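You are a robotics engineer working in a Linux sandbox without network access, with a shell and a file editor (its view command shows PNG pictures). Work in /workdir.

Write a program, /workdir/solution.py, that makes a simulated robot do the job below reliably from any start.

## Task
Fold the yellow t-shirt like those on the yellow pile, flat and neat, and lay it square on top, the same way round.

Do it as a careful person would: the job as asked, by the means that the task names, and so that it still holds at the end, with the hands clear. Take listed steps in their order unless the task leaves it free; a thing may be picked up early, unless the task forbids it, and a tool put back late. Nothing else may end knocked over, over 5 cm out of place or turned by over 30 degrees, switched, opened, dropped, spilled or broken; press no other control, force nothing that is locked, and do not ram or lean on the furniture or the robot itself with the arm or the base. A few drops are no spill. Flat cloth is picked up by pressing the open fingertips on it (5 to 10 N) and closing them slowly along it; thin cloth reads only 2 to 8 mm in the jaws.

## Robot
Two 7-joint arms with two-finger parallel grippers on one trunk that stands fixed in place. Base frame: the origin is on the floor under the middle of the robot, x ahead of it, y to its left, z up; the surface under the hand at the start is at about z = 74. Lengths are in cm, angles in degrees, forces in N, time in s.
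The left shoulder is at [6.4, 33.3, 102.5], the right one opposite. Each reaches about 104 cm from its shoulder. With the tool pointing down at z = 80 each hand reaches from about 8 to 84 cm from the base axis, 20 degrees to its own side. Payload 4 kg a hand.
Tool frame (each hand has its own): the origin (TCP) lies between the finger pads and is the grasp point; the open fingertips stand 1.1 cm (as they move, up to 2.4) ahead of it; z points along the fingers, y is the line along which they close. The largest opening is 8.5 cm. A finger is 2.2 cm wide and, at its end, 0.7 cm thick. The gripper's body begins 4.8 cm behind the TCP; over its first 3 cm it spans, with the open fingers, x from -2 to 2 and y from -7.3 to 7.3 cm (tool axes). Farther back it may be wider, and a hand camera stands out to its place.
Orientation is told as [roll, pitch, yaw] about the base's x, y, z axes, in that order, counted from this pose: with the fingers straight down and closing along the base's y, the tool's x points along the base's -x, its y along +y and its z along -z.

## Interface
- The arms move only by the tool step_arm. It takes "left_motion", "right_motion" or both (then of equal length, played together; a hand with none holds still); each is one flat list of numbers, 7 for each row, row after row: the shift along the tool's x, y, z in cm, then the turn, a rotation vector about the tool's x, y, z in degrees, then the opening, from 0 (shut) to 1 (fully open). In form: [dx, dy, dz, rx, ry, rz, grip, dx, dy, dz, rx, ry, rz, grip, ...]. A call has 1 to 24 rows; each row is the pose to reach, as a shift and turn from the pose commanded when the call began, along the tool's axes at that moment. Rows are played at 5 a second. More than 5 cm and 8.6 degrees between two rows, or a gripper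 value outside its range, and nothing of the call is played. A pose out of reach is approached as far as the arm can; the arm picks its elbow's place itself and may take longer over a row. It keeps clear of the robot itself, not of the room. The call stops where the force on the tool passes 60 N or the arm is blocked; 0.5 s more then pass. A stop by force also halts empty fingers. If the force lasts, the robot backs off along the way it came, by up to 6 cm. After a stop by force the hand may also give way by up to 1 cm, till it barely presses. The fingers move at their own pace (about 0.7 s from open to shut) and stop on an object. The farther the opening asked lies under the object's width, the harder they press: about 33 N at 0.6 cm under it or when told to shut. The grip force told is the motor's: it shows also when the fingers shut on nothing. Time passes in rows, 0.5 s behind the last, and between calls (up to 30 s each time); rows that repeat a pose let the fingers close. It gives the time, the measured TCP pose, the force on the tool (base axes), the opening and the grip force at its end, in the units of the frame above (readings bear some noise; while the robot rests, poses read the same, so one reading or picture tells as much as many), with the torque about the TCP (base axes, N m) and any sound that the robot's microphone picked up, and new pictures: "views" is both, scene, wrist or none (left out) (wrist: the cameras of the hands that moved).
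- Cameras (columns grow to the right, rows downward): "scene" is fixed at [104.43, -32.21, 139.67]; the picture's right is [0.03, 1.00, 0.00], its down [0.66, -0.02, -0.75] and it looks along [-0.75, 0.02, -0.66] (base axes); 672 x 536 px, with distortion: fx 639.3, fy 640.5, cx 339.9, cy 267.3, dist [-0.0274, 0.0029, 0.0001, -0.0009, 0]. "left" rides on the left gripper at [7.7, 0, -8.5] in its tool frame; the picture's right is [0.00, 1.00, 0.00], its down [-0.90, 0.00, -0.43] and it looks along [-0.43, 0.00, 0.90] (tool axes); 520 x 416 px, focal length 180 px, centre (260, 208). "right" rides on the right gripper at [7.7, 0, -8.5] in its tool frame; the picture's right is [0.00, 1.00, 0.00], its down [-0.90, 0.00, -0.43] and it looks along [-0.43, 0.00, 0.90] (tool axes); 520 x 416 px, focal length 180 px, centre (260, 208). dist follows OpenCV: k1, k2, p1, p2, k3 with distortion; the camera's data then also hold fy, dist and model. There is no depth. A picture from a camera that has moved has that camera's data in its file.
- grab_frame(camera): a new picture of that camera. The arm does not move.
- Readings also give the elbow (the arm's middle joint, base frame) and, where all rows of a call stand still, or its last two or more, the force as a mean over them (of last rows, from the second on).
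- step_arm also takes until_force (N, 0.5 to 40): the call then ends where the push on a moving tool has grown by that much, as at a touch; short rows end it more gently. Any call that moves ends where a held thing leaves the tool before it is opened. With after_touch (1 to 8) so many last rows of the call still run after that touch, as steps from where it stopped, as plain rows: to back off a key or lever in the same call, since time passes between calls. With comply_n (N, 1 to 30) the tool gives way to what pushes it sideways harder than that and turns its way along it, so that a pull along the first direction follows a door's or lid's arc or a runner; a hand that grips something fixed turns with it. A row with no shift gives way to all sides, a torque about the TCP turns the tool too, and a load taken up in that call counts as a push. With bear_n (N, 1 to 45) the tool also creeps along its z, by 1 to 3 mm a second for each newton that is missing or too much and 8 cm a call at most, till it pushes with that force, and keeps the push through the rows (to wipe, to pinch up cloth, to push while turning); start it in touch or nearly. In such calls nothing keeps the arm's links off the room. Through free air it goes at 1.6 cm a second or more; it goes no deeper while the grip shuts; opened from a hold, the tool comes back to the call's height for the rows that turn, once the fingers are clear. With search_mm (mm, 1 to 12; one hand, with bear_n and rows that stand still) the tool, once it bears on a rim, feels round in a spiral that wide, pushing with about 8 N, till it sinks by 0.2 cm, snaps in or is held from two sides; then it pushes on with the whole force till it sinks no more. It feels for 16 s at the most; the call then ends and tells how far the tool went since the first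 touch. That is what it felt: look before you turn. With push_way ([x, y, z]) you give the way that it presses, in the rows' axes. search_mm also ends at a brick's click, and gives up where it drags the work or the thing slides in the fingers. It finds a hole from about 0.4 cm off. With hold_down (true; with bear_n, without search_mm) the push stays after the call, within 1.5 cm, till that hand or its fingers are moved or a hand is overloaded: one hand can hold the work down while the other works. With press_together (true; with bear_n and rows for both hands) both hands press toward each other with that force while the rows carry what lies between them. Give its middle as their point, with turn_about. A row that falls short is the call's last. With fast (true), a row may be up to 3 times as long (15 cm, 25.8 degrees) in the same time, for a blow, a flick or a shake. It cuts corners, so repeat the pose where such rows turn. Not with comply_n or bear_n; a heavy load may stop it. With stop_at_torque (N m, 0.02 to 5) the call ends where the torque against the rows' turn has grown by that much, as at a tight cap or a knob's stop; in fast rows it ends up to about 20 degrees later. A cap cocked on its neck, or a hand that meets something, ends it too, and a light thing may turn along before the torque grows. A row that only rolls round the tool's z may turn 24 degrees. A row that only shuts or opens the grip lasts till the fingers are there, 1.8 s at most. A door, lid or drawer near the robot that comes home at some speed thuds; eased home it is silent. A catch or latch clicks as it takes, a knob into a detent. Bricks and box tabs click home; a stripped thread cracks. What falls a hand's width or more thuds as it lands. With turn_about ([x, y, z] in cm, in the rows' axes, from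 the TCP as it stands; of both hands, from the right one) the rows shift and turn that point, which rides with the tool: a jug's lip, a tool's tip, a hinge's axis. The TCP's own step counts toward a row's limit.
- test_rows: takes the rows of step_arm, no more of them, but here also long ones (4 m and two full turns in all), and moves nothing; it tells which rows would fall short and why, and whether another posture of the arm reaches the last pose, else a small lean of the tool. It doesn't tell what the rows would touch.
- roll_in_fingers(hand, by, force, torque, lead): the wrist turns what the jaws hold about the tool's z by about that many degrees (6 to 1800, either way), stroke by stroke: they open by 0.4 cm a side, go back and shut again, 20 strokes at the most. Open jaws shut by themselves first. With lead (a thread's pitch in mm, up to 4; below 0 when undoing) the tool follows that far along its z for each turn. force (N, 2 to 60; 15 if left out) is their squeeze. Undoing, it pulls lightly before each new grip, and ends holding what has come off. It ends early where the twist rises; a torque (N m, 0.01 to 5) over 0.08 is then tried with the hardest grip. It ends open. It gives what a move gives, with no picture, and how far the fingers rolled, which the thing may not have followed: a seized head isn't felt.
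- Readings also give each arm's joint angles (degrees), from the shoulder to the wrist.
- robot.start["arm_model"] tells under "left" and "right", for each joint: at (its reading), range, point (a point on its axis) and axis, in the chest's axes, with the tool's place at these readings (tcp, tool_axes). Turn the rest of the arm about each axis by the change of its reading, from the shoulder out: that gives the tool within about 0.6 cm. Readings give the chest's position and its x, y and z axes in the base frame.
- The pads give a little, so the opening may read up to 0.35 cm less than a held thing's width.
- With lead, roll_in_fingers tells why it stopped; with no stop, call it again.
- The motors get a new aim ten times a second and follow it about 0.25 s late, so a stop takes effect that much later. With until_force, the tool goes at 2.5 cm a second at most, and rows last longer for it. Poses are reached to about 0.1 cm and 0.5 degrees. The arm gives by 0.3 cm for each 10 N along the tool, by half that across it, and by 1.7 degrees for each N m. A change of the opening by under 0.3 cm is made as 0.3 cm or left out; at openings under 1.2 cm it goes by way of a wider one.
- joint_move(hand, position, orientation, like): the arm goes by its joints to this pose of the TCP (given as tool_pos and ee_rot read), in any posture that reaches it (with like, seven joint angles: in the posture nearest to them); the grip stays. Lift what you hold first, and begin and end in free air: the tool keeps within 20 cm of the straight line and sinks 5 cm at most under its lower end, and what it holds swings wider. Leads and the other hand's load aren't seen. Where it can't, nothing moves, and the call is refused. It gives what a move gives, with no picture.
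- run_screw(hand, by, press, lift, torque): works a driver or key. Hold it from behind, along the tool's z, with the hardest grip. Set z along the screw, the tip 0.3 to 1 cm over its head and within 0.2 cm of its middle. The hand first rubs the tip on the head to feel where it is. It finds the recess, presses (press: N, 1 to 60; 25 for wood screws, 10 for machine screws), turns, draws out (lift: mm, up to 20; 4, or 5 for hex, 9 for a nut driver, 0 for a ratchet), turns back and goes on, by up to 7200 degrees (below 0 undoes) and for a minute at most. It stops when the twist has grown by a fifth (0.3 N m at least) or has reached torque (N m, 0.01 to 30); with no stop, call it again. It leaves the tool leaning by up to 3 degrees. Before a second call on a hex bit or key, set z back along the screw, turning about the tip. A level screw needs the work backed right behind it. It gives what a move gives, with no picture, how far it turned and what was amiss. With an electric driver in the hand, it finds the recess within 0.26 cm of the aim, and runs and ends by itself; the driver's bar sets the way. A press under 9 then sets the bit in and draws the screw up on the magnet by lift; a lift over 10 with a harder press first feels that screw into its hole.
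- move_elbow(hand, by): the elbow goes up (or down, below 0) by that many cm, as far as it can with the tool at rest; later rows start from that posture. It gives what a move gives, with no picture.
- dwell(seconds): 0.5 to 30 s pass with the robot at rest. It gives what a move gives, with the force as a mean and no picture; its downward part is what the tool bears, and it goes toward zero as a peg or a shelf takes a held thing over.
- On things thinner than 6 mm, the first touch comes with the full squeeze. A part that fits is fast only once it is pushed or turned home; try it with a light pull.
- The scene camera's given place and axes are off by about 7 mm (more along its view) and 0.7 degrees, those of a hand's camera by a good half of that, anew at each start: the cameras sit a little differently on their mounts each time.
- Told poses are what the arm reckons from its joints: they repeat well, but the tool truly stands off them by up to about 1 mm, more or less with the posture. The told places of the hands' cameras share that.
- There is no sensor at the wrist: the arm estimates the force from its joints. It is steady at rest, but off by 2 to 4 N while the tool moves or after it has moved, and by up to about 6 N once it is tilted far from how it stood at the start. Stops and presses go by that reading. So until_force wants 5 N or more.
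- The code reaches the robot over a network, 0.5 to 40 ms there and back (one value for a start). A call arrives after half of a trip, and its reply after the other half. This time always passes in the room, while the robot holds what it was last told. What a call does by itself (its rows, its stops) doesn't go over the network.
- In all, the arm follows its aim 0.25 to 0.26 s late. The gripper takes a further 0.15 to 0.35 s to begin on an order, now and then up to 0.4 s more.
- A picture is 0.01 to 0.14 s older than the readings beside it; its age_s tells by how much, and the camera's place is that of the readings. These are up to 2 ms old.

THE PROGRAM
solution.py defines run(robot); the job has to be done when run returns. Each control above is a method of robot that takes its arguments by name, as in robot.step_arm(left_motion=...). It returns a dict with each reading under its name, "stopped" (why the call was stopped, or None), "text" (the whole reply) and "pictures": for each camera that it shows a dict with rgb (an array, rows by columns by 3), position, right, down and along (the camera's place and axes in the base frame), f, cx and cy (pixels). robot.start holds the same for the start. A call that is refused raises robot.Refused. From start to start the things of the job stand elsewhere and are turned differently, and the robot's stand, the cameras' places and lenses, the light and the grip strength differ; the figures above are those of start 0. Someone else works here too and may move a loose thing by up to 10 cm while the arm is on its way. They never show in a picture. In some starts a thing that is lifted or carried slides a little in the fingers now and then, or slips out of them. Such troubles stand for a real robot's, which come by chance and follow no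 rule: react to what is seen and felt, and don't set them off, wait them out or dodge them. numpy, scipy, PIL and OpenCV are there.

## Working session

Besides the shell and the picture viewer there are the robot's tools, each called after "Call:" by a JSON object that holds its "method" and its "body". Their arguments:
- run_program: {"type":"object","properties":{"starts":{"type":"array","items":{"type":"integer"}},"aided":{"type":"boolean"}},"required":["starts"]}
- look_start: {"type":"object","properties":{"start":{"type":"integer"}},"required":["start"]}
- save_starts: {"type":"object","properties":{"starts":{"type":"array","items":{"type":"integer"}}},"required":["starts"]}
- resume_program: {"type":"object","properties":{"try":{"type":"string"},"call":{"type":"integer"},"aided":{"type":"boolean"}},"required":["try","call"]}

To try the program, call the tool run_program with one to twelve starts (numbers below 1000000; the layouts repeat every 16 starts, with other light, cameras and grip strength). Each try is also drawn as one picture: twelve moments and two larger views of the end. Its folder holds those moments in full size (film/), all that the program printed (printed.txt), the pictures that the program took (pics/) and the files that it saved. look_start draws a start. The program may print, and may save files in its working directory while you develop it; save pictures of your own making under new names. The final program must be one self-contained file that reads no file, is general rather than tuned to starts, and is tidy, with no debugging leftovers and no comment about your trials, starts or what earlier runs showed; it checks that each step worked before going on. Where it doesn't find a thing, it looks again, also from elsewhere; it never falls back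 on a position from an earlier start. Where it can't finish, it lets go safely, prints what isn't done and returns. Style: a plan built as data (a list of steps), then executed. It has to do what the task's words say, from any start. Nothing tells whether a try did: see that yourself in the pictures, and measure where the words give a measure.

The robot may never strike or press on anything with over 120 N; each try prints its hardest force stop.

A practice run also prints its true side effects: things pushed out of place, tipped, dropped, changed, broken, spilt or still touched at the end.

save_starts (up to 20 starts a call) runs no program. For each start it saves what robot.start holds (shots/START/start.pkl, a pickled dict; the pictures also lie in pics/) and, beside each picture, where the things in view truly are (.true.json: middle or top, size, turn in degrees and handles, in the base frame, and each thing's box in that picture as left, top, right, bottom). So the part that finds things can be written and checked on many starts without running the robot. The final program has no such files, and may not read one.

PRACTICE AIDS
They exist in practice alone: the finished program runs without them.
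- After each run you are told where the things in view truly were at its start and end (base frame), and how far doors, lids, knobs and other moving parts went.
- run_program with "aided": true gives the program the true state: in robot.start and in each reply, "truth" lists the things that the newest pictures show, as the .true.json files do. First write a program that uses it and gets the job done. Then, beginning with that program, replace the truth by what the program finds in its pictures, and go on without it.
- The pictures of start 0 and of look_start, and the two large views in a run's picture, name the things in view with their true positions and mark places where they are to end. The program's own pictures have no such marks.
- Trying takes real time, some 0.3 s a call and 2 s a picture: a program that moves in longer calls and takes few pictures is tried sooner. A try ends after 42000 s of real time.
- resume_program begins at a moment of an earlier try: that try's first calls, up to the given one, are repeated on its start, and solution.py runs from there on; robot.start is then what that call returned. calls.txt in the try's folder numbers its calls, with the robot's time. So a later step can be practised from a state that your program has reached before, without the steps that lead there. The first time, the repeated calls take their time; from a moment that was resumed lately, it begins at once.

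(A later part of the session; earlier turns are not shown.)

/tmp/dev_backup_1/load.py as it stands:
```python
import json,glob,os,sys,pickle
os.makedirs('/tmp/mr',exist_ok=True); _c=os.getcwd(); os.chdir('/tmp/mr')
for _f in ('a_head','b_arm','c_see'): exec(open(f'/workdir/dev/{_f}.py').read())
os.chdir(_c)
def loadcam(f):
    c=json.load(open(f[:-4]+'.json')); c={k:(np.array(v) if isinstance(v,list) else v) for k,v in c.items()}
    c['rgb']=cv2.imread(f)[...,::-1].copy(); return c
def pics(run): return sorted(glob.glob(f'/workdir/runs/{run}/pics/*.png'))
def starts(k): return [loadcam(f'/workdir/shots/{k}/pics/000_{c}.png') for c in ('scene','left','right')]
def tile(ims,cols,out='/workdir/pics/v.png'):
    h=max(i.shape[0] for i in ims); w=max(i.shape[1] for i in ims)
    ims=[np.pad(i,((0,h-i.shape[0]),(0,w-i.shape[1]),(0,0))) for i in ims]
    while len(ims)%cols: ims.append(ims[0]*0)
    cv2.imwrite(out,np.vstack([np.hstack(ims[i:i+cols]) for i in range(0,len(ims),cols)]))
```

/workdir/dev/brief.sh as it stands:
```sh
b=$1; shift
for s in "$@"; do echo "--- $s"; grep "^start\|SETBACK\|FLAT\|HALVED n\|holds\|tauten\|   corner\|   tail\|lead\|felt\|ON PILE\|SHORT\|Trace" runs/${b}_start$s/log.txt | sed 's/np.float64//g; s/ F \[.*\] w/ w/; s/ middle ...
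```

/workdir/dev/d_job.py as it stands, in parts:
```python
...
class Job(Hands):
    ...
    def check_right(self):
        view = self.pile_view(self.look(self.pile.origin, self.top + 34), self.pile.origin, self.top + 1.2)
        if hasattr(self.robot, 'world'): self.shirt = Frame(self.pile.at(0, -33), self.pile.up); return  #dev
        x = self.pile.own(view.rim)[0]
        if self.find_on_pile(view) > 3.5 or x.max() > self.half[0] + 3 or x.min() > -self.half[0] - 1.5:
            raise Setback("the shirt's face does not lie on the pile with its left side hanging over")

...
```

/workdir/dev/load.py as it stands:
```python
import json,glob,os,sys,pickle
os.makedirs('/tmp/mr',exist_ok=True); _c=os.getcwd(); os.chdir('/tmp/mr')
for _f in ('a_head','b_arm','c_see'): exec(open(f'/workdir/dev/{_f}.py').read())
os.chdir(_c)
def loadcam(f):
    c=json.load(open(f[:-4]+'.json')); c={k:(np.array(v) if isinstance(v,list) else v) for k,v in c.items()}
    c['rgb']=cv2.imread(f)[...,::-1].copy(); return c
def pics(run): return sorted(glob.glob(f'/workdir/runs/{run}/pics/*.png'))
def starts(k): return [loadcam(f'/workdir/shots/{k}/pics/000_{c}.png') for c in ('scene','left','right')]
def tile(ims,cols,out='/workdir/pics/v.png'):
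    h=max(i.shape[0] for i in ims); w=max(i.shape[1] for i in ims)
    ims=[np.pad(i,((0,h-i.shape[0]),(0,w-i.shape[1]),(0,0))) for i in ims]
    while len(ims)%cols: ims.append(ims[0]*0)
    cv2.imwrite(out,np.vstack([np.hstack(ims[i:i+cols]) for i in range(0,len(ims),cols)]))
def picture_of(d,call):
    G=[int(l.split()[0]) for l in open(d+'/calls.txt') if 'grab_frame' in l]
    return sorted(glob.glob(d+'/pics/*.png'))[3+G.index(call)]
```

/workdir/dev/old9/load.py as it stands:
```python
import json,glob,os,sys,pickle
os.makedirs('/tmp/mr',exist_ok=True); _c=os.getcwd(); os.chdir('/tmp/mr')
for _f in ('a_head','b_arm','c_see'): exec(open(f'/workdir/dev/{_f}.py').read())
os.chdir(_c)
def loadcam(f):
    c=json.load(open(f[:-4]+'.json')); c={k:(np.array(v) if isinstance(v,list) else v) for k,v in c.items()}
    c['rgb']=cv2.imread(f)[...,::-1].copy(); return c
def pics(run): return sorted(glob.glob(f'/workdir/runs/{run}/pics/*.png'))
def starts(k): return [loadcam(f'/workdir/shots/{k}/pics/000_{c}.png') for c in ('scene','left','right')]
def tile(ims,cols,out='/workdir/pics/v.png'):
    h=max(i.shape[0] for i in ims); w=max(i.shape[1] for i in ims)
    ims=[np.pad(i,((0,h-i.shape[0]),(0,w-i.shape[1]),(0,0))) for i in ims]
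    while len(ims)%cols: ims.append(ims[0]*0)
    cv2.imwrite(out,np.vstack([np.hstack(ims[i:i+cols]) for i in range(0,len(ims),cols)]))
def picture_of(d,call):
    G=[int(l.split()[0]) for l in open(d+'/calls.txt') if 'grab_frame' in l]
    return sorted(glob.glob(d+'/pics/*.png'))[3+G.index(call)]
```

```bash
cd /workdir; bash dev/brief.sh 014 48 49 50 51 53 54
```

```text
--- 48
start 0 {'stroke': 0.3, 'open': 3.0, 'path': [(13, 13.8), (7.3, 9.3)], 'near': 0.9, 'stop': 320}
   lead neck False
   tail 39.1 False
   tauten 37.1 -> 45.0 of 45.0 taut False w 0.35 0.24
   corner True [8.2, 23.7] 27.4 effort 0.0 area 807
   tauten 26.0 -> 28.5 of 30.5 taut True w 0.35 0.41
[58] t=119.3 FLAT top 2.26 max 5.0 low 3.17 wrinkles 0.38 area 938 print 40 at [-7.1, 26.8] collar -4.0 turn 4 slack 1.00
   holds [('shoulder', (1.8), [[-10.8, 32.3], [8.1, 39.1]]), ('hem', (0.2), [[-13.3, 5.2], [10.8, 6.3]])]
   tauten 20.2 -> 29.8 of 30.5 taut True w 0.41 0.41
[72] t=150.5 FLAT top 1.26 max 2.8 low 3.77 wrinkles 0.11 area 1078 print 74 at [0.0, 32.2] collar 2.5 turn -0 slack 1.15
   holds [('hem', (0.0), [[-13.6, 10.6], [12.8, 6.8]]), ('shoulder', (0.2), [[-9.9, 37.5], [14.8, 39.5]])]
   tauten 26.8 -> 28.8 of 30.5 taut True w 0.32 0.27
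[85] t=181.4 FLAT top 0.80 max 2.1 low 2.92 wrinkles 0.17 area 1143 print 87 at [-2.5, 30.1] collar 0.5 turn 4 slack 1.30
   holds [('shoulder', (0.1), [[-13.2, 36.6], [13.8, 38.9]]), ('hem', (0.0), [[-14.5, 7.2], [13.1, 6.2]])]
   tauten 27.4 -> 30.8 of 30.9 taut False w 0.35 0.27
[98] t=211.0 FLAT top 1.36 max 4.0 low 2.98 wrinkles 0.04 area 1217 print 90 at [-1.9, 31.8] collar -2.25 turn -9 slack 1.45
   holds [('hem', (0.0), [[-13.4, 7.3], [13.4, 7.8]]), ('shoulder', (0.2), [[-14.3, 37.3], [14.4, 41.2]])]
   tauten 26.6 -> 29.3 of 30.5 taut True w 0.41 0.32
[111] t=242.7 FLAT top 0.36 max 0.9 low 0.91 wrinkles 0.16 area 1334 print 87 at [-1.6, 26.9] collar -1.0 turn -2 slack 1.60
[124] t=272.1 HALVED near 22.6 far [44.0, 44.1, 44.1, 43.7] sides [15.8, 17.6] crooked 0.10 wrinkles 0.13 print 79 collar 0.75
[130] t=276.1 HALVED near 22.5 far [43.9, 44.1, 43.9, 43.6] sides [16.4, 17.7] crooked 0.11 wrinkles 0.12 print 80 collar 0.75
   felt [1.4, 0.9, 0.5, 0.7]
--- 49
start 1 {'stroke': 1.5, 'open': 3.0, 'path': [(13, 13.8), (7.3, 9.3)], 'near': 0.9, 'stop': 320}
   lead neck False
   SETBACK stopped in row 6 (right hand): the held thing left the tool
   lead neck False
   tail 41.6 False
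   tauten 40.1 -> 45.0 of 45.0 taut False w 0.2 0.2
   corner True [7.0, 25.6] 29.7 effort 0.0 area 840
   tauten 28.1 -> 31.4 of 31.6 taut False w 0.2 0.24
[63] t=115.8 FLAT top 1.23 max 3.9 low 3.27 wrinkles 0.25 area 1036 print 64 at [-8.6, 28.2] collar 2.75 turn -5 slack 1.00
   holds [('shoulder', (0.2), [[-12.0, 34.7], [9.5, 39.4]]), ('hem', (0.1), [[-13.3, 6.0], [14.1, 8.8]])]
   tauten 22.3 -> 30.5 of 30.5 taut False w 0.24 0.43
[77] t=151.9 FLAT top 1.59 max 5.0 low 5.68 wrinkles 0.10 area 995 print 71 at [-0.8, 33.4] collar 1.75 turn 2 slack 1.15
   holds [('hem', (0.0), [[-12.8, 12.3], [13.6, 10.1]]), ('shoulder', (0.1), [[-13.0, 35.1], [15.2, 37.1]])]
   tauten 26.5 -> 30.2 of 30.5 taut False w 0.32 0.32
[90] t=184.7 FLAT top 0.33 max 0.8 low 0.91 wrinkles 0.29 area 1299 print 86 at [-3.1, 26.8] collar -2.5 turn -5 slack 1.30
   holds [('shoulder', (0.2), [[-13.1, 36.1], [13.9, 37.6]]), ('hem', (0.1), [[-13.9, 2.5], [14.4, 4.8]])]
   tauten 27.3 -> 30.9 of 30.8 taut False w 0.29 0.55
[103] t=217.8 FLAT top 0.23 max 0.8 low 0.75 wrinkles 0.09 area 1391 print 85 at [-1.2, 27.0] collar -0.75 turn -2 slack 1.45
[116] t=248.1 HALVED near 21.4 far [40.0, 42.0, 42.8, 41.6] sides [14.7, 17.5] crooked 0.07 wrinkles 0.05 print 86 collar 0.5
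[142] t=295.1 HALVED near 21.3 far [39.8, 42.0, 42.7, 41.5] sides [14.8, 17.5] crooked 0.07 wrinkles 0.05 print 88 collar 0.5
   felt [1.3, 1.2, 0.9, 1.0]
--- 50
start 2 {'stroke': 0.3, 'open': 3.8, 'path': [(9, 11.8), (7, 9)], 'near': 0.9, 'stop': 320}
   lead neck False
   tail 42.0 False
   tauten 40.4 -> 45.0 of 45.0 taut False w 0.23 0.23
   corner True [10.5, 21.7] 24.6 effort 0.0 area 799
   tauten 23.7 -> 27.6 of 30.5 taut True w 0.23 0.43
[53] t=107.3 FLAT top 1.82 max 4.0 low 3.06 wrinkles 0.38 area 997 print 51 at [-7.4, 25.5] collar -3.0 turn -7 slack 1.00
   holds [('shoulder', (0.3), [[-12.2, 31.9], [7.8, 37.5]]), ('hem', (1.0), [[-10.0, 2.1], [12.2, 9.0]])]
   tauten 20.8 -> 30.5 of 30.5 taut False w 0.31 0.47
[67] t=142.1 FLAT top 2.06 max 6.5 low 3.78 wrinkles 0.13 area 1091 print 92 at [-1.5, 31.4] collar -1.75 turn -1 slack 1.15
   holds [('hem', (0.0), [[-13.3, 9.0], [13.5, 8.1]]), ('shoulder', (0.2), [[-13.8, 38.8], [15.6, 38.4]])]
   tauten 26.4 -> 29.0 of 30.5 taut True w 0.31 0.39
[80] t=174.2 FLAT top 0.34 max 1.0 low 0.60 wrinkles 0.07 area 1307 print 91 at [-1.2, 26.8] collar -0.5 turn 5 slack 1.30
[94] t=205.1 HALVED near 23.5 far [42.8, 44.8, 45.1, 44.1] sides [15.0, 17.3] crooked 0.13 wrinkles 0.14 print 72 collar -1.0
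[109] t=229.3 HALVED near 23.4 far [42.9, 44.7, 44.9, 44.1] sides [14.9, 17.3] crooked 0.11 wrinkles 0.13 print 72 collar -1.0
   felt [1.1, 1.0, 0.6, 0.9]
--- 51
start 3 {'stroke': 1.5, 'open': 3.8, 'path': [(13, 13.8), (7.3, 9.3)], 'near': 0.9, 'stop': 320}
   lead neck False
   tail 41.6 False
   tauten 40.0 -> 45.0 of 45.0 taut False w 0.24 0.2
   corner True [7.7, 23.9] 27.7 effort 0.0 area 806
   tauten 26.6 -> 30.2 of 30.5 taut False w 0.24 0.29
[53] t=111.3 FLAT top 1.45 max 2.9 low 2.87 wrinkles 0.38 area 1016 print 61 at [-6.7, 26.0] collar -1.5 turn 3 slack 1.00
   holds [('shoulder', (0.3), [[-11.1, 34.6], [10.3, 37.6]]), ('hem', (0.6), [[-13.3, 4.7], [13.3, 6.8]])]
   tauten 21.9 -> 30.4 of 30.5 taut False w 0.2 0.36
[67] t=146.8 FLAT top 1.27 max 4.4 low 2.85 wrinkles 0.21 area 1157 print 79 at [0.7, 29.8] collar 4.0 turn 15 slack 1.15
   holds [('hem', (0.0), [[-15.1, 10.0], [11.8, 3.7]]), ('shoulder', (0.1), [[-12.6, 36.8], [13.8, 33.5]])]
   tauten 27.2 -> 29.7 of 30.7 taut True w 0.43 0.29
[80] t=180.3 FLAT top 0.34 max 0.8 low 1.02 wrinkles 0.27 area 1313 print 86 at [-2.0, 27.3] collar -1.0 turn -1 slack 1.30
   holds [('shoulder', (0.2), [[-13.1, 37.0], [13.6, 36.1]]), ('hem', (0.0), [[-13.6, 3.8], [13.5, 4.4]])]
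   tauten 27.0 -> 30.5 of 30.5 taut False w 0.32 0.29
[93] t=214.0 FLAT top 0.39 max 1.0 low 0.72 wrinkles 0.09 area 1406 print 86 at [-0.7, 27.0] collar 0.0 turn 2 slack 1.45
[106] t=242.6 HALVED near 21.1 far [41.5, 42.4, 42.0, 40.7] sides [15.7, 16.5] crooked 0.16 wrinkles 0.04 print 85 collar 0.5
[132] t=289.3 HALVED near 21.1 far [41.5, 42.4, 42.1, 40.7] sides [15.6, 16.5] crooked 0.17 wrinkles 0.04 print 88 collar 0.25
   felt [1.3, 1.3, 1.0, 1.2]
--- 53
start 4 {'stroke': 0.3, 'open': 3.0, 'path': [(13, 13.8), (7.3, 9.3)], 'near': 0.9, 'stop': 320}
   lead neck False
   tail 40.4 False
   tauten 38.7 -> 45.0 of 45.0 taut False w 0.45 0.35
   corner True [11.4, 25.3] 27.5 effort 0.0 area 785
   tauten 26.0 -> 30.2 of 30.5 taut False w 0.48 0.32
   SETBACK stopped in row 4 (left hand): the held thing left the tool
   tail 46.5 False
   tauten 44.6 -> 45.5 of 45.0 taut False w 0.38 0.29
   corner False [10.5, 21.0] 24.0 effort 0.0 area 910
   tauten 23.2 -> 29.7 of 30.5 taut False w 0.48 0.51
[84] t=173.7 FLAT top 1.14 max 4.0 low 1.54 wrinkles 0.26 area 1221 print 0 at [0.2, 21.4] collar 3.0 turn -153 slack 1.00
   SETBACK the shirt does not lie open and face up
   lead neck True
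   tail 40.2 False
   tauten 38.4 -> 44.8 of 45.0 taut False w 0.35 0.26
   corner True [9.8, 20.3] 23.7 effort 0.0 area 889
   tauten 22.1 -> 25.4 of 30.5 taut True w 0.26 0.48
[128] t=271.8 FLAT top 1.61 max 3.9 low 2.80 wrinkles 0.52 area 1007 print 56 at [3.7, 29.1] collar -3.0 turn 7 slack 1.00
   holds [('shoulder', (0.8), [[-10.2, 37.6], [10.8, 37.7]]), ('hem', (0.8), [[-13.0, 5.4], [11.8, 4.5]])]
   tauten 21.2 -> 30.2 of 30.5 taut False w 0.26 0.35
[142] t=306.4 FLAT top 0.54 max 1.5 low 0.93 wrinkles 0.37 area 1280 print 85 at [3.3, 28.7] collar 2.5 turn -1 slack 1.15
   holds [('hem', (0.9), [[-14.2, 2.3], [14.8, 4.5]]), ('shoulder', (0.4), [[-11.4, 37.9], [13.3, 38.4]])]
   tauten 28.1 -> 31.5 of 31.6 taut False w 0.29 0.26
[155] t=340.8 FLAT top 0.41 max 2.1 low 0.79 wrinkles 0.39 area 1281 print 92 at [4.2, 27.4] collar -4.0 turn 3 slack 1.30
   holds [('shoulder', (0.3), [[-11.6, 37.5], [13.0, 37.0]]), ('hem', (0.7), [[-14.6, 3.7], [14.4, 2.0]])]
   SETBACK cut
--- 54
start 5 {'stroke': 1.5, 'open': 3.0, 'path': [(9, 11.8), (7, 9)], 'near': 0.9, 'stop': 320}
   lead neck False
   tail 40.8 False
   tauten 38.9 -> 44.9 of 45.0 taut False w 0.36 0.26
   corner True [13.5, 23.1] 24.6 effort 0.0 area 874
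   tauten 22.6 -> 27.2 of 30.5 taut True w 0.36 0.2
[53] t=107.7 FLAT top 0.62 max 1.5 low 0.60 wrinkles 0.34 area 1352 print 73 at [0.6, 25.8] collar 0.25 turn 3 slack 1.00
   holds [('shoulder', (0.3), [[-13.5, 35.8], [13.7, 36.5]]), ('hem', (1.1), [[-12.9, 2.6], [12.2, 2.9]])]
   tauten 27.4 -> 30.8 of 30.9 taut False w 0.33 0.26
[67] t=136.6 FLAT top 0.29 max 0.9 low 0.38 wrinkles 0.20 area 1409 print 81 at [-0.1, 26.5] collar 0.25 turn -4 slack 1.15
[80] t=166.3 HALVED near 22.5 far [45.1, 44.8, 44.5, 44.5] sides [16.6, 16.6] crooked 0.05 wrinkles 0.08 print 80 collar 0.5
[97] t=195.2 HALVED near 22.4 far [45.0, 44.8, 44.3, 44.4] sides [16.6, 16.6] crooked 0.03 wrinkles 0.08 print 81 collar 0.5
   felt [1.1, 1.1, 0.7, 1.0]
```

```bash
cd /workdir; bash dev/brief.sh 014 56 57 58 61 62 63
```

```text
--- 56
start 6 {'stroke': 0.3, 'open': 3.8, 'path': [(13, 13.8), (7.3, 9.3)], 'near': 1.4, 'stop': 320}
   lead neck False
   tail 39.2 False
   tauten 38.1 -> 44.9 of 45.0 taut False w 0.32 0.28
   corner True [7.9, 22.5] 26.7 effort 0.5 area 881
   tauten 24.9 -> 27.1 of 30.5 taut True w 0.32 0.56
[62] t=128.7 FLAT top 0.45 max 1.2 low 0.68 wrinkles 0.17 area 1351 print 74 at [-1.1, 26.1] collar -0.5 turn 1 slack 1.00
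   holds [('shoulder', (0.4), [[-13.4, 36.0], [13.9, 37.1]]), ('hem', (0.0), [[-13.7, 1.8], [11.9, 3.0]])]
   tauten 24.6 -> 30.3 of 30.5 taut False w 0.24 0.24
[76] t=158.7 FLAT top 0.26 max 0.6 low 0.53 wrinkles 0.09 area 1420 print 83 at [0.2, 27.2] collar 0.25 turn -0 slack 1.15
[89] t=183.5 HALVED near 22.8 far [45.7, 45.9, 45.3, 45.2] sides [17.7, 17.0] crooked 0.07 wrinkles 0.07 print 79 collar 0.25
[107] t=219.1 HALVED near 22.8 far [45.8, 45.9, 45.4, 45.3] sides [18.0, 17.0] crooked 0.08 wrinkles 0.08 print 79 collar 0.25
   felt [1.5, 1.0, 1.5, 1.4]
--- 57
start 7 {'stroke': 1.5, 'open': 3.8, 'path': [(13, 13.8), (7.3, 9.3)], 'near': 1.4, 'stop': 320}
   lead neck False
   tail 41.2 False
   tauten 39.5 -> 44.8 of 45.0 taut False w 0.29 0.22
   corner True [10.1, 21.1] 24.3 effort 0.0 area 612
   tauten 22.8 -> 26.7 of 30.5 taut True w 0.29 0.25
[53] t=113.8 FLAT top 0.91 max 2.2 low 2.28 wrinkles 0.27 area 1191 print 72 at [-1.2, 25.9] collar 0.25 turn 5 slack 1.00
   holds [('shoulder', (0.2), [[-13.6, 36.8], [13.3, 35.8]]), ('hem', (0.3), [[-10.4, 4.8], [11.6, 2.8]])]
   tauten 26.9 -> 30.5 of 30.5 taut False w 0.36 0.32
[67] t=147.3 FLAT top 0.71 max 2.0 low 1.76 wrinkles 0.20 area 1298 print 76 at [0.1, 28.1] collar 0.0 turn 0 slack 1.15
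   holds [('hem', (0.2), [[-13.0, 5.4], [13.9, 4.9]]), ('shoulder', (0.3), [[-13.8, 37.8], [14.8, 36.9]])]
   tauten 26.1 -> 30.1 of 30.5 taut False w 0.36 0.32
[80] t=180.9 FLAT top 0.25 max 0.8 low 0.54 wrinkles 0.11 area 1375 print 87 at [0.1, 25.9] collar -0.25 turn 0 slack 1.30
[94] t=224.9 HALVED near 22.8 far [44.1, 44.2, 44.0, 43.7] sides [17.0, 16.2] crooked 0.07 wrinkles 0.05 print 76 collar -0.5
[121] t=278.3 HALVED near 22.9 far [44.3, 44.3, 44.0, 43.8] sides [17.5, 16.2] crooked 0.04 wrinkles 0.05 print 75 collar -0.5
   felt [1.0, 1.0, 1.0, 1.0]
--- 58
start 8 {'stroke': 0.3, 'open': 3.0, 'path': [(9, 11.8), (7, 9)], 'near': 1.4, 'stop': 320}
   lead neck False
   tail 40.3 False
   tauten 38.7 -> 44.9 of 45.0 taut False w 0.33 0.47
   corner True [11.3, 23.8] 26.2 effort 0.0 area 928
   tauten 24.8 -> 27.2 of 30.5 taut True w 0.28 0.53
[52] t=102.9 FLAT top 0.74 max 1.7 low 1.41 wrinkles 0.30 area 1232 print 86 at [-0.6, 25.7] collar 0.0 turn 6 slack 1.00
   holds [('shoulder', (7.1), [[-13.0, 36.2], [12.9, 36.3]]), ('hem', (6.5), [[-12.3, 3.3], [10.4, 2.6]])]
   tauten 25.8 -> 29.6 of 30.5 taut True w 0.33 0.35
[66] t=138.1 FLAT top 0.42 max 0.9 low 1.01 wrinkles 0.13 area 1348 print 87 at [-0.4, 26.5] collar 0.75 turn -3 slack 1.15
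[79] t=168.9 HALVED near 21.8 far [39.3, 43.2, 43.4, 42.9] sides [14.8, 16.2] crooked 0.08 wrinkles 0.03 print 87 collar 0.75
[97] t=200.2 HALVED near 21.8 far [39.5, 43.1, 43.4, 42.9] sides [15.0, 16.3] crooked 0.10 wrinkles 0.04 print 85 collar 0.75
   felt [1.1, 1.1, 1.2, 1.1]
--- 61
start 9 {'stroke': 1.5, 'open': 3.0, 'path': [(13, 13.8), (7.3, 9.3)], 'near': 1.4, 'stop': 320}
   lead neck False
   tail 34.1 False
   tauten 32.3 -> 40.3 of 40.3 taut False w 0.23 0.36
   corner True [8.6, 28.0] 30.0 effort 0.0 area 787
   tauten 28.6 -> 31.7 of 32.1 taut False w 0.23 0.2
[53] t=96.4 FLAT top 0.41 max 1.8 low 0.93 wrinkles 0.13 area 1317 print 85 at [0.2, 26.5] collar 0.25 turn 3 slack 1.00
   holds [('shoulder', (0.2), [[-12.5, 35.1], [13.3, 37.4]]), ('hem', (0.1), [[-12.1, 3.1], [12.8, 2.2]])]
   tauten 26.2 -> 30.1 of 30.5 taut False w 0.26 0.26
[67] t=128.8 FLAT top 0.45 max 1.1 low 1.03 wrinkles 0.10 area 1387 print 84 at [-0.1, 27.5] collar 0.25 turn -4 slack 1.15
[81] t=176.5 HALVED near 21.9 far [43.2, 43.9, 43.8, 43.0] sides [16.7, 16.3] crooked 0.05 wrinkles 0.02 print 87 collar 0.75
[108] t=227.9 HALVED near 21.7 far [43.2, 43.7, 43.6, 42.9] sides [16.6, 16.3] crooked 0.05 wrinkles 0.02 print 87 collar 0.75
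   felt [1.3, 1.2, 0.8, 1.1]
--- 62
start 10 {'stroke': 0.3, 'open': 3.8, 'path': [(13, 13.8), (7.3, 9.3)], 'near': 1.4, 'stop': 320}
   lead neck False
   tail 40.0 False
   tauten 38.2 -> 44.9 of 45.0 taut False w 0.43 0.27
   corner True [11.8, 25.2] 27.2 effort 0.0 area 764
   tauten 25.7 -> 30.2 of 30.5 taut False w 0.43 0.23
[52] t=107.1 FLAT top 0.35 max 1.3 low 0.37 wrinkles 0.15 area 1370 print 87 at [0.0, 26.1] collar -0.25 turn -1 slack 1.00
[65] t=134.1 HALVED near 23.0 far [46.1, 46.5, 46.1, 44.5] sides [16.5, 16.8] crooked 0.08 wrinkles 0.16 print 74 collar -0.75
[81] t=163.4 HALVED near 23.1 far [46.5, 46.9, 46.3, 44.6] sides [16.9, 16.7] crooked 0.11 wrinkles 0.17 print 73 collar -0.75
   tauten 34.8 -> 41.4 of 42.0 taut False w 0.23 0.43
   SETBACK the halves did not lie neatly on each other
[97] t=203.6 HALVED near 8.1 far [35.2, 42.0, 41.2, 40.7] sides [13.0, 18.9] crooked 0.39 wrinkles 0.10 print 81 collar -1.0
   SETBACK the halves did not lie neatly on each other
[101] t=208.1 FLAT top 0.50 max 1.1 low 2.38 wrinkles 0.16 area 1271 print 78 at [0.6, 27.2] collar 0.25 turn 4 slack 1.00
   holds [('shoulder', (0.3), [[-13.6, 37.2], [13.9, 36.5]]), ('hem', (0.1), [[-14.8, 8.8], [12.5, 4.0]])]
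   tauten 28.0 -> 30.3 of 31.5 taut True w 0.39 0.35
[115] t=242.6 FLAT top 0.24 max 0.5 low 1.73 wrinkles 0.15 area 1315 print 90 at [-0.1, 26.8] collar 0.0 turn -0 slack 1.15
   holds [('hem', (0.1), [[-13.9, 5.1], [13.0, 2.2]]), ('shoulder', (0.3), [[-13.6, 37.3], [13.7, 37.1]])]
   tauten 26.0 -> 30.5 of 30.5 taut False w 0.16 0.39
[138] t=286.7 FLAT top 0.42 max 0.7 low 2.80 wrinkles 0.09 area 1236 print 90 at [-0.2, 26.2] collar 0.0 turn 3 slack 1.30
   holds [('shoulder', (0.2), [[-13.6, 37.3], [13.5, 37.5]]), ('hem', (0.1), [[-15.6, 9.8], [12.9, 2.2]])]
   tauten 27.4 -> 29.7 of 30.9 taut True w 0.39 0.39
[151] t=320.6 FLAT top 0.29 max 0.9 low 2.16 wrinkles 0.14 area 1260 print 87 at [0.0, 27.1] collar 0.75 turn -2 slack 1.45
   holds [('hem', (0.1), [[-13.8, 5.7], [13.7, 2.6]]), ('shoulder', (0.2), [[-13.7, 37.2], [13.8, 37.3]])]
   SETBACK cut
--- 63
start 11 {'stroke': 1.5, 'open': 3.8, 'path': [(9, 11.8), (7, 9)], 'near': 1.4, 'stop': 320}
   lead neck False
   tail 41.1 False
   tauten 39.5 -> 45.0 of 45.0 taut False w 0.23 0.27
   corner True [8.9, 22.2] 25.9 effort 0.0 area 789
   tauten 24.5 -> 30.0 of 30.5 taut False w 0.23 0.51
[62] t=132.9 FLAT top 1.01 max 2.5 low 4.88 wrinkles 0.55 area 941 print 20 at [-6.1, 28.4] collar -0.75 turn -14 slack 1.00
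   holds [('sleeve', (0.1), [[-14.8, 29.3], [7.4, 34.0]]), ('hem', (0.6), [[-8.9, 3.3], [13.7, 13.5]])]
   tauten 22.6 -> 31.5 of 42.0 taut True w 0.35 0.35
[76] t=165.3 FLAT top 1.18 max 2.8 low 4.78 wrinkles 0.35 area 1023 print 9 at [-0.1, 24.2] collar -4.0 turn 1 slack 1.15
   holds [('hem', (0.0), [[-13.0, 8.6], [13.2, 10.9]]), ('shoulder', (0.2), [[-13.2, 38.7], [14.4, 37.1]])]
   tauten 25.8 -> 30.3 of 30.5 taut False w 0.39 0.2
[89] t=198.6 FLAT top 0.66 max 2.2 low 2.02 wrinkles 0.41 area 1189 print 24 at [-6.0, 29.3] collar 0.0 turn -1 slack 1.30
   holds [('shoulder', (0.2), [[-11.6, 36.3], [13.7, 37.6]]), ('hem', (0.0), [[-14.0, 5.3], [13.9, 5.2]])]
   tauten 25.7 -> 30.4 of 30.5 taut False w 0.31 0.27
[102] t=232.0 FLAT top 1.37 max 4.4 low 2.99 wrinkles 0.26 area 1163 print 30 at [-3.5, 34.0] collar -0.75 turn -1 slack 1.45
   holds [('hem', (0.0), [[-13.8, 7.6], [13.7, 6.6]]), ('shoulder', (0.2), [[-11.7, 38.8], [14.8, 37.9]])]
   tauten 27.2 -> 30.4 of 30.7 taut False w 0.43 0.35
[115] t=264.2 FLAT top 0.44 max 1.0 low 0.85 wrinkles 0.46 area 1286 print 9 at [0.1, 21.8] collar -2.25 turn -3 slack 1.60
   SETBACK the shirt does not lie open and face up
[119] t=269.2 FLAT top 0.44 max 0.9 low 0.81 wrinkles 0.42 area 1287 print 21 at [1.6, 28.5] collar -2.25 turn -3 slack 1.60
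   holds [('shoulder', (0.2), [[-12.4, 35.5], [13.7, 38.6]]), ('hem', (0.0), [[-13.9, 2.5], [13.8, 4.0]])]
   tauten 26.7 -> 30.5 of 30.5 taut False w 0.23 0.35
[133] t=302.4 FLAT top 0.31 max 1.0 low 0.67 wrinkles 0.33 area 1391 print 11 at [0.1, 22.2] collar -1.25 turn -5 slack 1.75
   SETBACK the shirt does not lie open and face up
[137] t=307.5 FLAT top 0.30 max 1.1 low 0.69 wrinkles 0.30 area 1390 print 20 at [-0.5, 30.9] collar -1.25 turn -5 slack 1.75
   holds [('hem', (0.0), [[-13.9, 3.3], [13.7, 3.3]]), ('shoulder', (0.2), [[-13.5, 36.8], [13.8, 37.4]])]
   tauten 27.4 -> 30.5 of 30.9 taut False w 0.39 0.31
[151] t=340.9 FLAT top 0.25 max 0.7 low 0.82 wrinkles 0.34 area 1318 print 26 at [1.0, 28.6] collar -1.0 turn 1 slack 1.90
   holds [('shoulder', (0.2), [[-13.0, 36.7], [13.8, 36.8]]), ('hem', (0.0), [[-14.3, 3.2], [14.0, 3.4]])]
   SETBACK the shirt does not come to lie flat
```

```bash
cd /workdir; for s in 48 49 50 51 54 56 57 58 61; do echo "--- $s $(head -1 runs/014_start$s/log.txt)"; grep "ON PILE\|held at\|END\|TIGHT" runs/014_start$s/log.txt | sed 's/np.float64//g' | cut -c1-200; done; cat dev/ann2.py; python3 dev/ann2.py 014 stacked 6 1 48 49 50 51 54 56 57 58 61
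```

```text
--- 48 start 0 {'stroke': 0.3, 'open': 3.0, 'path': [(13, 13.8), (7.3, 9.3)], 'near': 0.9, 'stop': 320}
   held at [[7.9, 24.0], [8.7, 41.7]] middle 33.3
   held at [[-5.4, -8.8], [-4.9, 8.2]]
END (cut)
--- 49 start 1 {'stroke': 1.5, 'open': 3.0, 'path': [(13, 13.8), (7.3, 9.3)], 'near': 0.9, 'stop': 320}
   held at [[7.6, 23.6], [8.1, 40.8]] middle 32.6
   held at [[-4.9, -10.1], [-5.4, 7.9]]
END (cut)
--- 50 start 2 {'stroke': 0.3, 'open': 3.8, 'path': [(9, 11.8), (7, 9)], 'near': 0.9, 'stop': 320}
   held at [[7.7, 25.5], [6.7, 41.2]] middle 34.2
   held at [[-4.6, -8.0], [-4.6, 7.8]]
END 349.3 []
--- 51 start 3 {'stroke': 1.5, 'open': 3.8, 'path': [(13, 13.8), (7.3, 9.3)], 'near': 0.9, 'stop': 320}
   held at [[7.5, 23.3], [8.0, 40.2]] middle 32.5
   held at [[-4.5, -10.4], [-4.6, 7.3]]
END (cut)
--- 54 start 5 {'stroke': 1.5, 'open': 3.0, 'path': [(9, 11.8), (7, 9)], 'near': 0.9, 'stop': 320}
   held at [[7.7, 24.7], [8.4, 41.5]] middle 33.6
   held at [[-5.4, -9.0], [-5.4, 8.8]]
END 320.6 []
--- 56 start 6 {'stroke': 0.3, 'open': 3.8, 'path': [(13, 13.8), (7.3, 9.3)], 'near': 1.4, 'stop': 320}
   held at [[7.7, 24.9], [6.9, 39.6]] middle 34.3
   held at [[-4.6, -8.2], [-4.0, 9.0]]
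END 333.7 []
--- 57 start 7 {'stroke': 1.5, 'open': 3.8, 'path': [(13, 13.8), (7.3, 9.3)], 'near': 1.4, 'stop': 320}
   held at [[7.4, 25.6], [7.2, 41.3]] middle 33.6
   held at [[-4.7, -8.8], [-4.6, 7.6]]
END (cut)
--- 58 start 8 {'stroke': 0.3, 'open': 3.0, 'path': [(9, 11.8), (7, 9)], 'near': 1.4, 'stop': 320}
   held at [[7.6, 23.9], [8.6, 41.6]] middle 32.8
   held at [[-4.4, -9.0], [-5.4, 8.7]]
END 345.4 []
--- 61 start 9 {'stroke': 1.5, 'open': 3.0, 'path': [(13, 13.8), (7.3, 9.3)], 'near': 1.4, 'stop': 320}
   held at [[7.5, 23.9], [8.7, 41.7]] middle 32.8
   held at [[-4.9, -9.2], [-4.9, 8.3]]
END 368.8 []
# usage: ann2.py BATCH kinds cols scale start:maxcall|start:a-b ...
exec(open('/workdir/dev/load.py').read())
import re,ast
ims=[]; sc=float(sys.argv[4])
for spec in sys.argv[5:]:
    k,rng=(spec.split(':')+['9999'])[:2]; a,b=([0]+[int(x) for x in rng.split('-')])[-2:]
    d=f'/workdir/runs/{sys.argv[1]}_start{k}'
    T=[l for l in open(d+'/log.txt') if l.startswith('   truth')]
    fs=[f for f in sorted(glob.glob(d+'/v*.png')) if not f.endswith('pile.png')]
    for f,l in zip(fs,T):
        c=int(os.path.basename(f)[1:4])
        if f[:-4].split('_')[-1] not in sys.argv[2].split(',') or not a<=c<=b: continue
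        own=ast.literal_eval(re.search(r'own (\[\[.*?\]\])',l).group(1)); neck=ast.literal_eval(re.search(r'neck (\[\[.*?\]\])',l).group(1)); im=cv2.imread(f)
        im=cv2.resize(im,None,fx=sc,fy=sc,interpolation=cv2.INTER_CUBIC)
        for p,t in zip(own+neck,('h','H','S','s','n')):
            q=(int((p[0]+32)*5*sc),int((54-p[1]-20*('stacked' in f))*5*sc)); cv2.circle(im,q,2,(0,0,255),-1); cv2.putText(im,t,(q[0]+3,q[1]),0,.5,(0,0,200),1)
        cv2.putText(im,k+' '+os.path.basename(f)[1:-4],(3,14),0,.5,(255,255,255),1)
        ims.append(im)
tile(ims,int(sys.argv[3])); print(len(ims))Traceback (most recent call last):
  File "/workdir/dev/ann2.py", line 19, in <module>
    tile(ims,int(sys.argv[3])); print(len(ims))
    ~~~~^^^^^^^^^^^^^^^^^^^^^^
  File "<string>", line 11, in tile
ValueError: max() iterable argument is empty
```

```bash
cd /workdir; sed -i "s/hasattr(self.robot, 'world')/type(self.robot).__name__ == 'Mock'/" dev/d_job.py; cat dev/load.py dev/sheet2.py; sed -n '/== take the halved/,$p' runs/014_start54/log.txt | sed 's/np.float64//g' | cut -c1-220; ls runs/014_start54/pics | tail -50 | tr '\n' ' '
```

```text
import json,glob,os,sys,pickle
os.makedirs('/tmp/mr',exist_ok=True); _c=os.getcwd(); os.chdir('/tmp/mr')
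for _f in ('a_head','b_arm','c_see'): exec(open(f'/workdir/dev/{_f}.py').read())
os.chdir(_c)
def loadcam(f):
    c=json.load(open(f[:-4]+'.json')); c={k:(np.array(v) if isinstance(v,list) else v) for k,v in c.items()}
    c['rgb']=cv2.imread(f)[...,::-1].copy(); return c
def pics(run): return sorted(glob.glob(f'/workdir/runs/{run}/pics/*.png'))
def starts(k): return [loadcam(f'/workdir/shots/{k}/pics/000_{c}.png') for c in ('scene','left','right')]
def tile(ims,cols,out='/workdir/pics/v.png'):
    h=max(i.shape[0] for i in ims); w=max(i.shape[1] for i in ims)
    ims=[np.pad(i,((0,h-i.shape[0]),(0,w-i.shape[1]),(0,0))) for i in ims]
    while len(ims)%cols: ims.append(ims[0]*0)
    cv2.imwrite(out,np.vstack([np.hstack(ims[i:i+cols]) for i in range(0,len(ims),cols)]))
def picture_of(d,call):
    G=[int(l.split()[0]) for l in open(d+'/calls.txt') if 'grab_frame' in l]
    return sorted(glob.glob(d+'/pics/*.png'))[3+G.index(call)]
# usage: sheet2.py RUN firstcall lastcall [cols] [cams]  -> pictures taken in that range of calls
exec(open('/workdir/dev/load.py').read())
d='/workdir/runs/'+sys.argv[1]; a,b=int(sys.argv[2]),int(sys.argv[3]); cols=int(sys.argv[4]) if len(sys.argv)>4 else 3
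cams=sys.argv[5].split(',') if len(sys.argv)>5 else ['scene','left','right']
G=[int(l.split()[0]) for l in open(d+'/calls.txt') if 'grab_frame' in l]; P=sorted(glob.glob(d+'/pics/*.png'))[3:]
ims=[]
for c,f in zip(G,P):
    if a<=c<=b and f[:-4].split('_')[-1] in cams:
        im=cv2.imread(f); im=cv2.resize(im,(620,496)); cv2.putText(im,f'{c} '+os.path.basename(f),(4,18),0,.6,(255,255,255),2); ims.append(im)
tile(ims,cols); print(len(ims))
== take the halved shirt t=193.7 call 95
[97] t=195.2 HALVED near 22.4 far [45.0, 44.8, 44.3, 44.4] sides [16.6, 16.6] crooked 0.03 wrinkles 0.08 print 81 collar 0.5
   truth own [[-14.8, 45.1, 0.2], [12.3, 42.9, 0.2], [17.9, 32.1, 0.1], [-17.3, 37.5, 2.2]] neck [[0.7, 43.6, 0.7]] corners [[16.2, 23.8, 1.0], [13.3, 44.8, 1.1], [-15.2, 45.2, 1.3], [-16.1, 23.7, 1.3]] {'centre': [76.0,
   pinch left at [64.1, -22.0, 75.1] head -34 lean 30 shift 0.2 touch (-0.34, -1.2) F -1.6 1.9 width 0.23 t=210.8
   pinch right at [79.5, -30.4, 74.6] head -29 lean 6 shift 0.1 touch (-0.14, 2.0) F 0.0 4.4 width 0.69 t=210.8
   pinch left at [64.6, -22.2, 75.1] head -34 lean 30 shift 0.2 touch (-0.48, 1.0) F -0.1 5.5 width 0.73 t=223.8
== lay the shirt on the pile with its right side under t=223.8 call 108
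   held at [[7.7, 24.7], [8.4, 41.5]] middle 33.6
[112] on pile t=227.6 
    l: [61.4, -25.8, 104.1] head -44 lean 40 roll 0 F[0.0, 1.0, -2.5] w0.73 q[42, 43, -13, 54, 17, 44, -13] 
    r: [75.5, -35.0, 104.2] head -32 lean 8 roll -15 F[0.9, 1.2, -0.3] w0.69 q[-7, 46, -2, 35, -8, 84, -28]
[116] on pile t=231.7 
    l: [46.6, -48.5, 83.3] head -44 lean 35 roll 15 F[0.4, 1.1, -1.8] w0.73 q[61, 71, -11, 32, 14, 39, -30] 
    r: [60.9, -57.7, 82.1] head -32 lean -2 roll -0 F[0.2, 1.5, 0.6] w0.69 q[-24, 51, 2, 64, -2, 67, -7]
[116] laid, turn -3 t=231.7 
    l: [46.6, -48.5, 83.3] head -44 lean 35 roll 15 F[0.4, 1.1, -1.8] w0.73 q[61, 71, -11, 32, 14, 39, -30] 
    r: [60.9, -57.7, 82.1] head -32 lean -2 roll -0 F[0.2, 1.5, 0.6] w0.69 q[-24, 51, 2, 64, -2, 67, -7]
== check the first side fold t=235.0 call 118
== fold the left side under t=237.7 call 121
   pinch left at [54.1, -36.7, 81.5] head -33 lean 40 shift 1.5 touch (-0.18, -0.8) F -1.1 3.4 width 0.63 t=251.6
   pinch right at [69.1, -46.4, 80.9] head -33 lean 10 shift 1.5 touch (-0.07, 2.0) F -0.5 5.2 width 0.4 t=251.6
   held at [[-5.4, -9.0], [-5.4, 8.8]]
[130] on pile t=254.0 
    l: [48.8, -45.0, 92.1] head -33 lean 26 roll 30 F[1.1, 0.2, -2.3] w0.63 q[51, 63, -22, 40, 11, 40, -36] 
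    r: [63.8, -54.7, 92.0] head -33 lean 0 roll -0 F[0.7, 1.7, 0.0] w0.4 q[-21, 47, -1, 54, 0, 79, -13]
[134] on pile t=256.4 
    l: [53.7, -37.4, 83.2] head -33 lean 29 roll 15 F[1.7, 0.4, -1.1] w0.63 q[51, 64, -14, 47, 18, 37, -35] 
    r: [68.7, -47.1, 82.1] head -33 lean -2 roll 0 F[-1.0, 0.7, 1.3] w0.4 q[-13, 57, 0, 51, 0, 74, -20]
[134] laid, turn 0 t=256.4 
    l: [53.7, -37.4, 83.2] head -33 lean 29 roll 15 F[1.7, 0.4, -1.1] w0.63 q[51, 64, -14, 47, 18, 37, -35] 
    r: [68.7, -47.1, 82.1] head -33 lean -2 roll 0 F[-1.0, 0.7, 1.3] w0.4 q[-13, 57, 0, 51, 0, 74, -20]
== pat the shirt flat t=258.7 call 136
[138] t=261.1 pile [58.0, -48.5] -27.2 expected [58.0, -47.5] size [18.1, 22.4] misfit 0.8 top 6.17 truth [([57.9, -49.3, 79.2], -28.0), ([58.8, -49.8, 77.1], -27.0), ([58.5, -49.3, 75.0], -30.0)]
   swing right [-55, 38, -58, 87, 33, 74, 50] -> [-21.1, 25.8, 0.0, 88.6, 0.0, 66.0, 78.3]
     done [-22, 26, -1, 88, 0, 66, 78] 266.9 None
   felt [1.1, 1.1, 0.7, 1.0]
== check the shirt on the pile t=288.6 call 154
   swing right [16, 15, 42, 94, -13, 66, 13] -> [-15.8, 12.8, 0.0, 93.0, 0.0, 64.2, 0.2]
     done [-16, 13, 1, 93, -1, 64, 1] 292.6 None
[157] t=292.6 pile [58.0, -48.5] -26.5 expected [58.0, -47.5] size [18.1, 22.4] misfit 0.74 top 6.17 truth [([57.9, -49.3, 79.2], -28.0), ([58.8, -49.8, 77.1], -27.0), ([58.5, -49.3, 75.0], -30.0)]
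== put the pile back t=292.6 call 158
   push [13.5, 1.9] from [65.0, -36.7] roll 0 lean 10
   swing right [24, 58, 67, 52, -41, 95, -99] -> [1.4, 47.6, 0.0, 51.6, 0.0, 86.7, -124.5]
     done [3, 48, 6, 51, 5, 87, -123] 298.6 None
[164] pushed, blocked False t=311.7 
    l: [53.1, 10.8, 106.0] head -26 lean 12 roll 0 F[1.5, 0.7, -0.2] w8.51 q[12, 21, -20, 76, 8, 72, -6] 
    r: [58.0, -51.1, 75.6] head -123 lean 10 roll -0 F[3.7, 7.8, 12.5] w4.72 q[-11, 51, 5, 80, 7, 53, -113]
   swing right [-79, 31, -78, 92, 36, 74, -33] -> [-29.8, 12.2, 0.0, 93.9, 0.0, 63.8, -0.3]
     done [-30, 12, 0, 94, 0, 64, 0] 320.6 None
[169] t=320.6 pile [52.8, -57.4] -34.5 expected [52.4, -59.8] size [18.1, 22.4] misfit 0.72 top 6.17 truth [([52.4, -59.4, 79.2], -35.0), ([53.6, -59.7, 77.1], -34.0), ([53.3, -59.1, 75.0], -36.0)]
END 320.6 []
118_right.json 118_right.png 131_scene.json 131_scene.png 133_scene.json 133_scene.png 134_left.json 134_left.png 135_right.json 135_right.png 137_scene.json 137_scene.png 138_left.json 138_left.png 139_right.json 139_right.png 141_scene.json 141_scene.png 143_right.json 143_right.png 144_scene.json 144_scene.png 152_scene.json 152_scene.png 153_left.json 153_left.png 154_right.json 154_right.png 156_scene.json 156_scene.png 157_left.json 157_left.png 158_right.json 158_right.png 160_scene.json 160_scene.png 162_right.json 162_right.png 180_scene.json 180_scene.png 183_right.json 183_right.png 184_scene.json 184_scene.png 192_scene.json 192_scene.png 196_right.json 196_right.png 197_scene.json 197_scene.png 
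```

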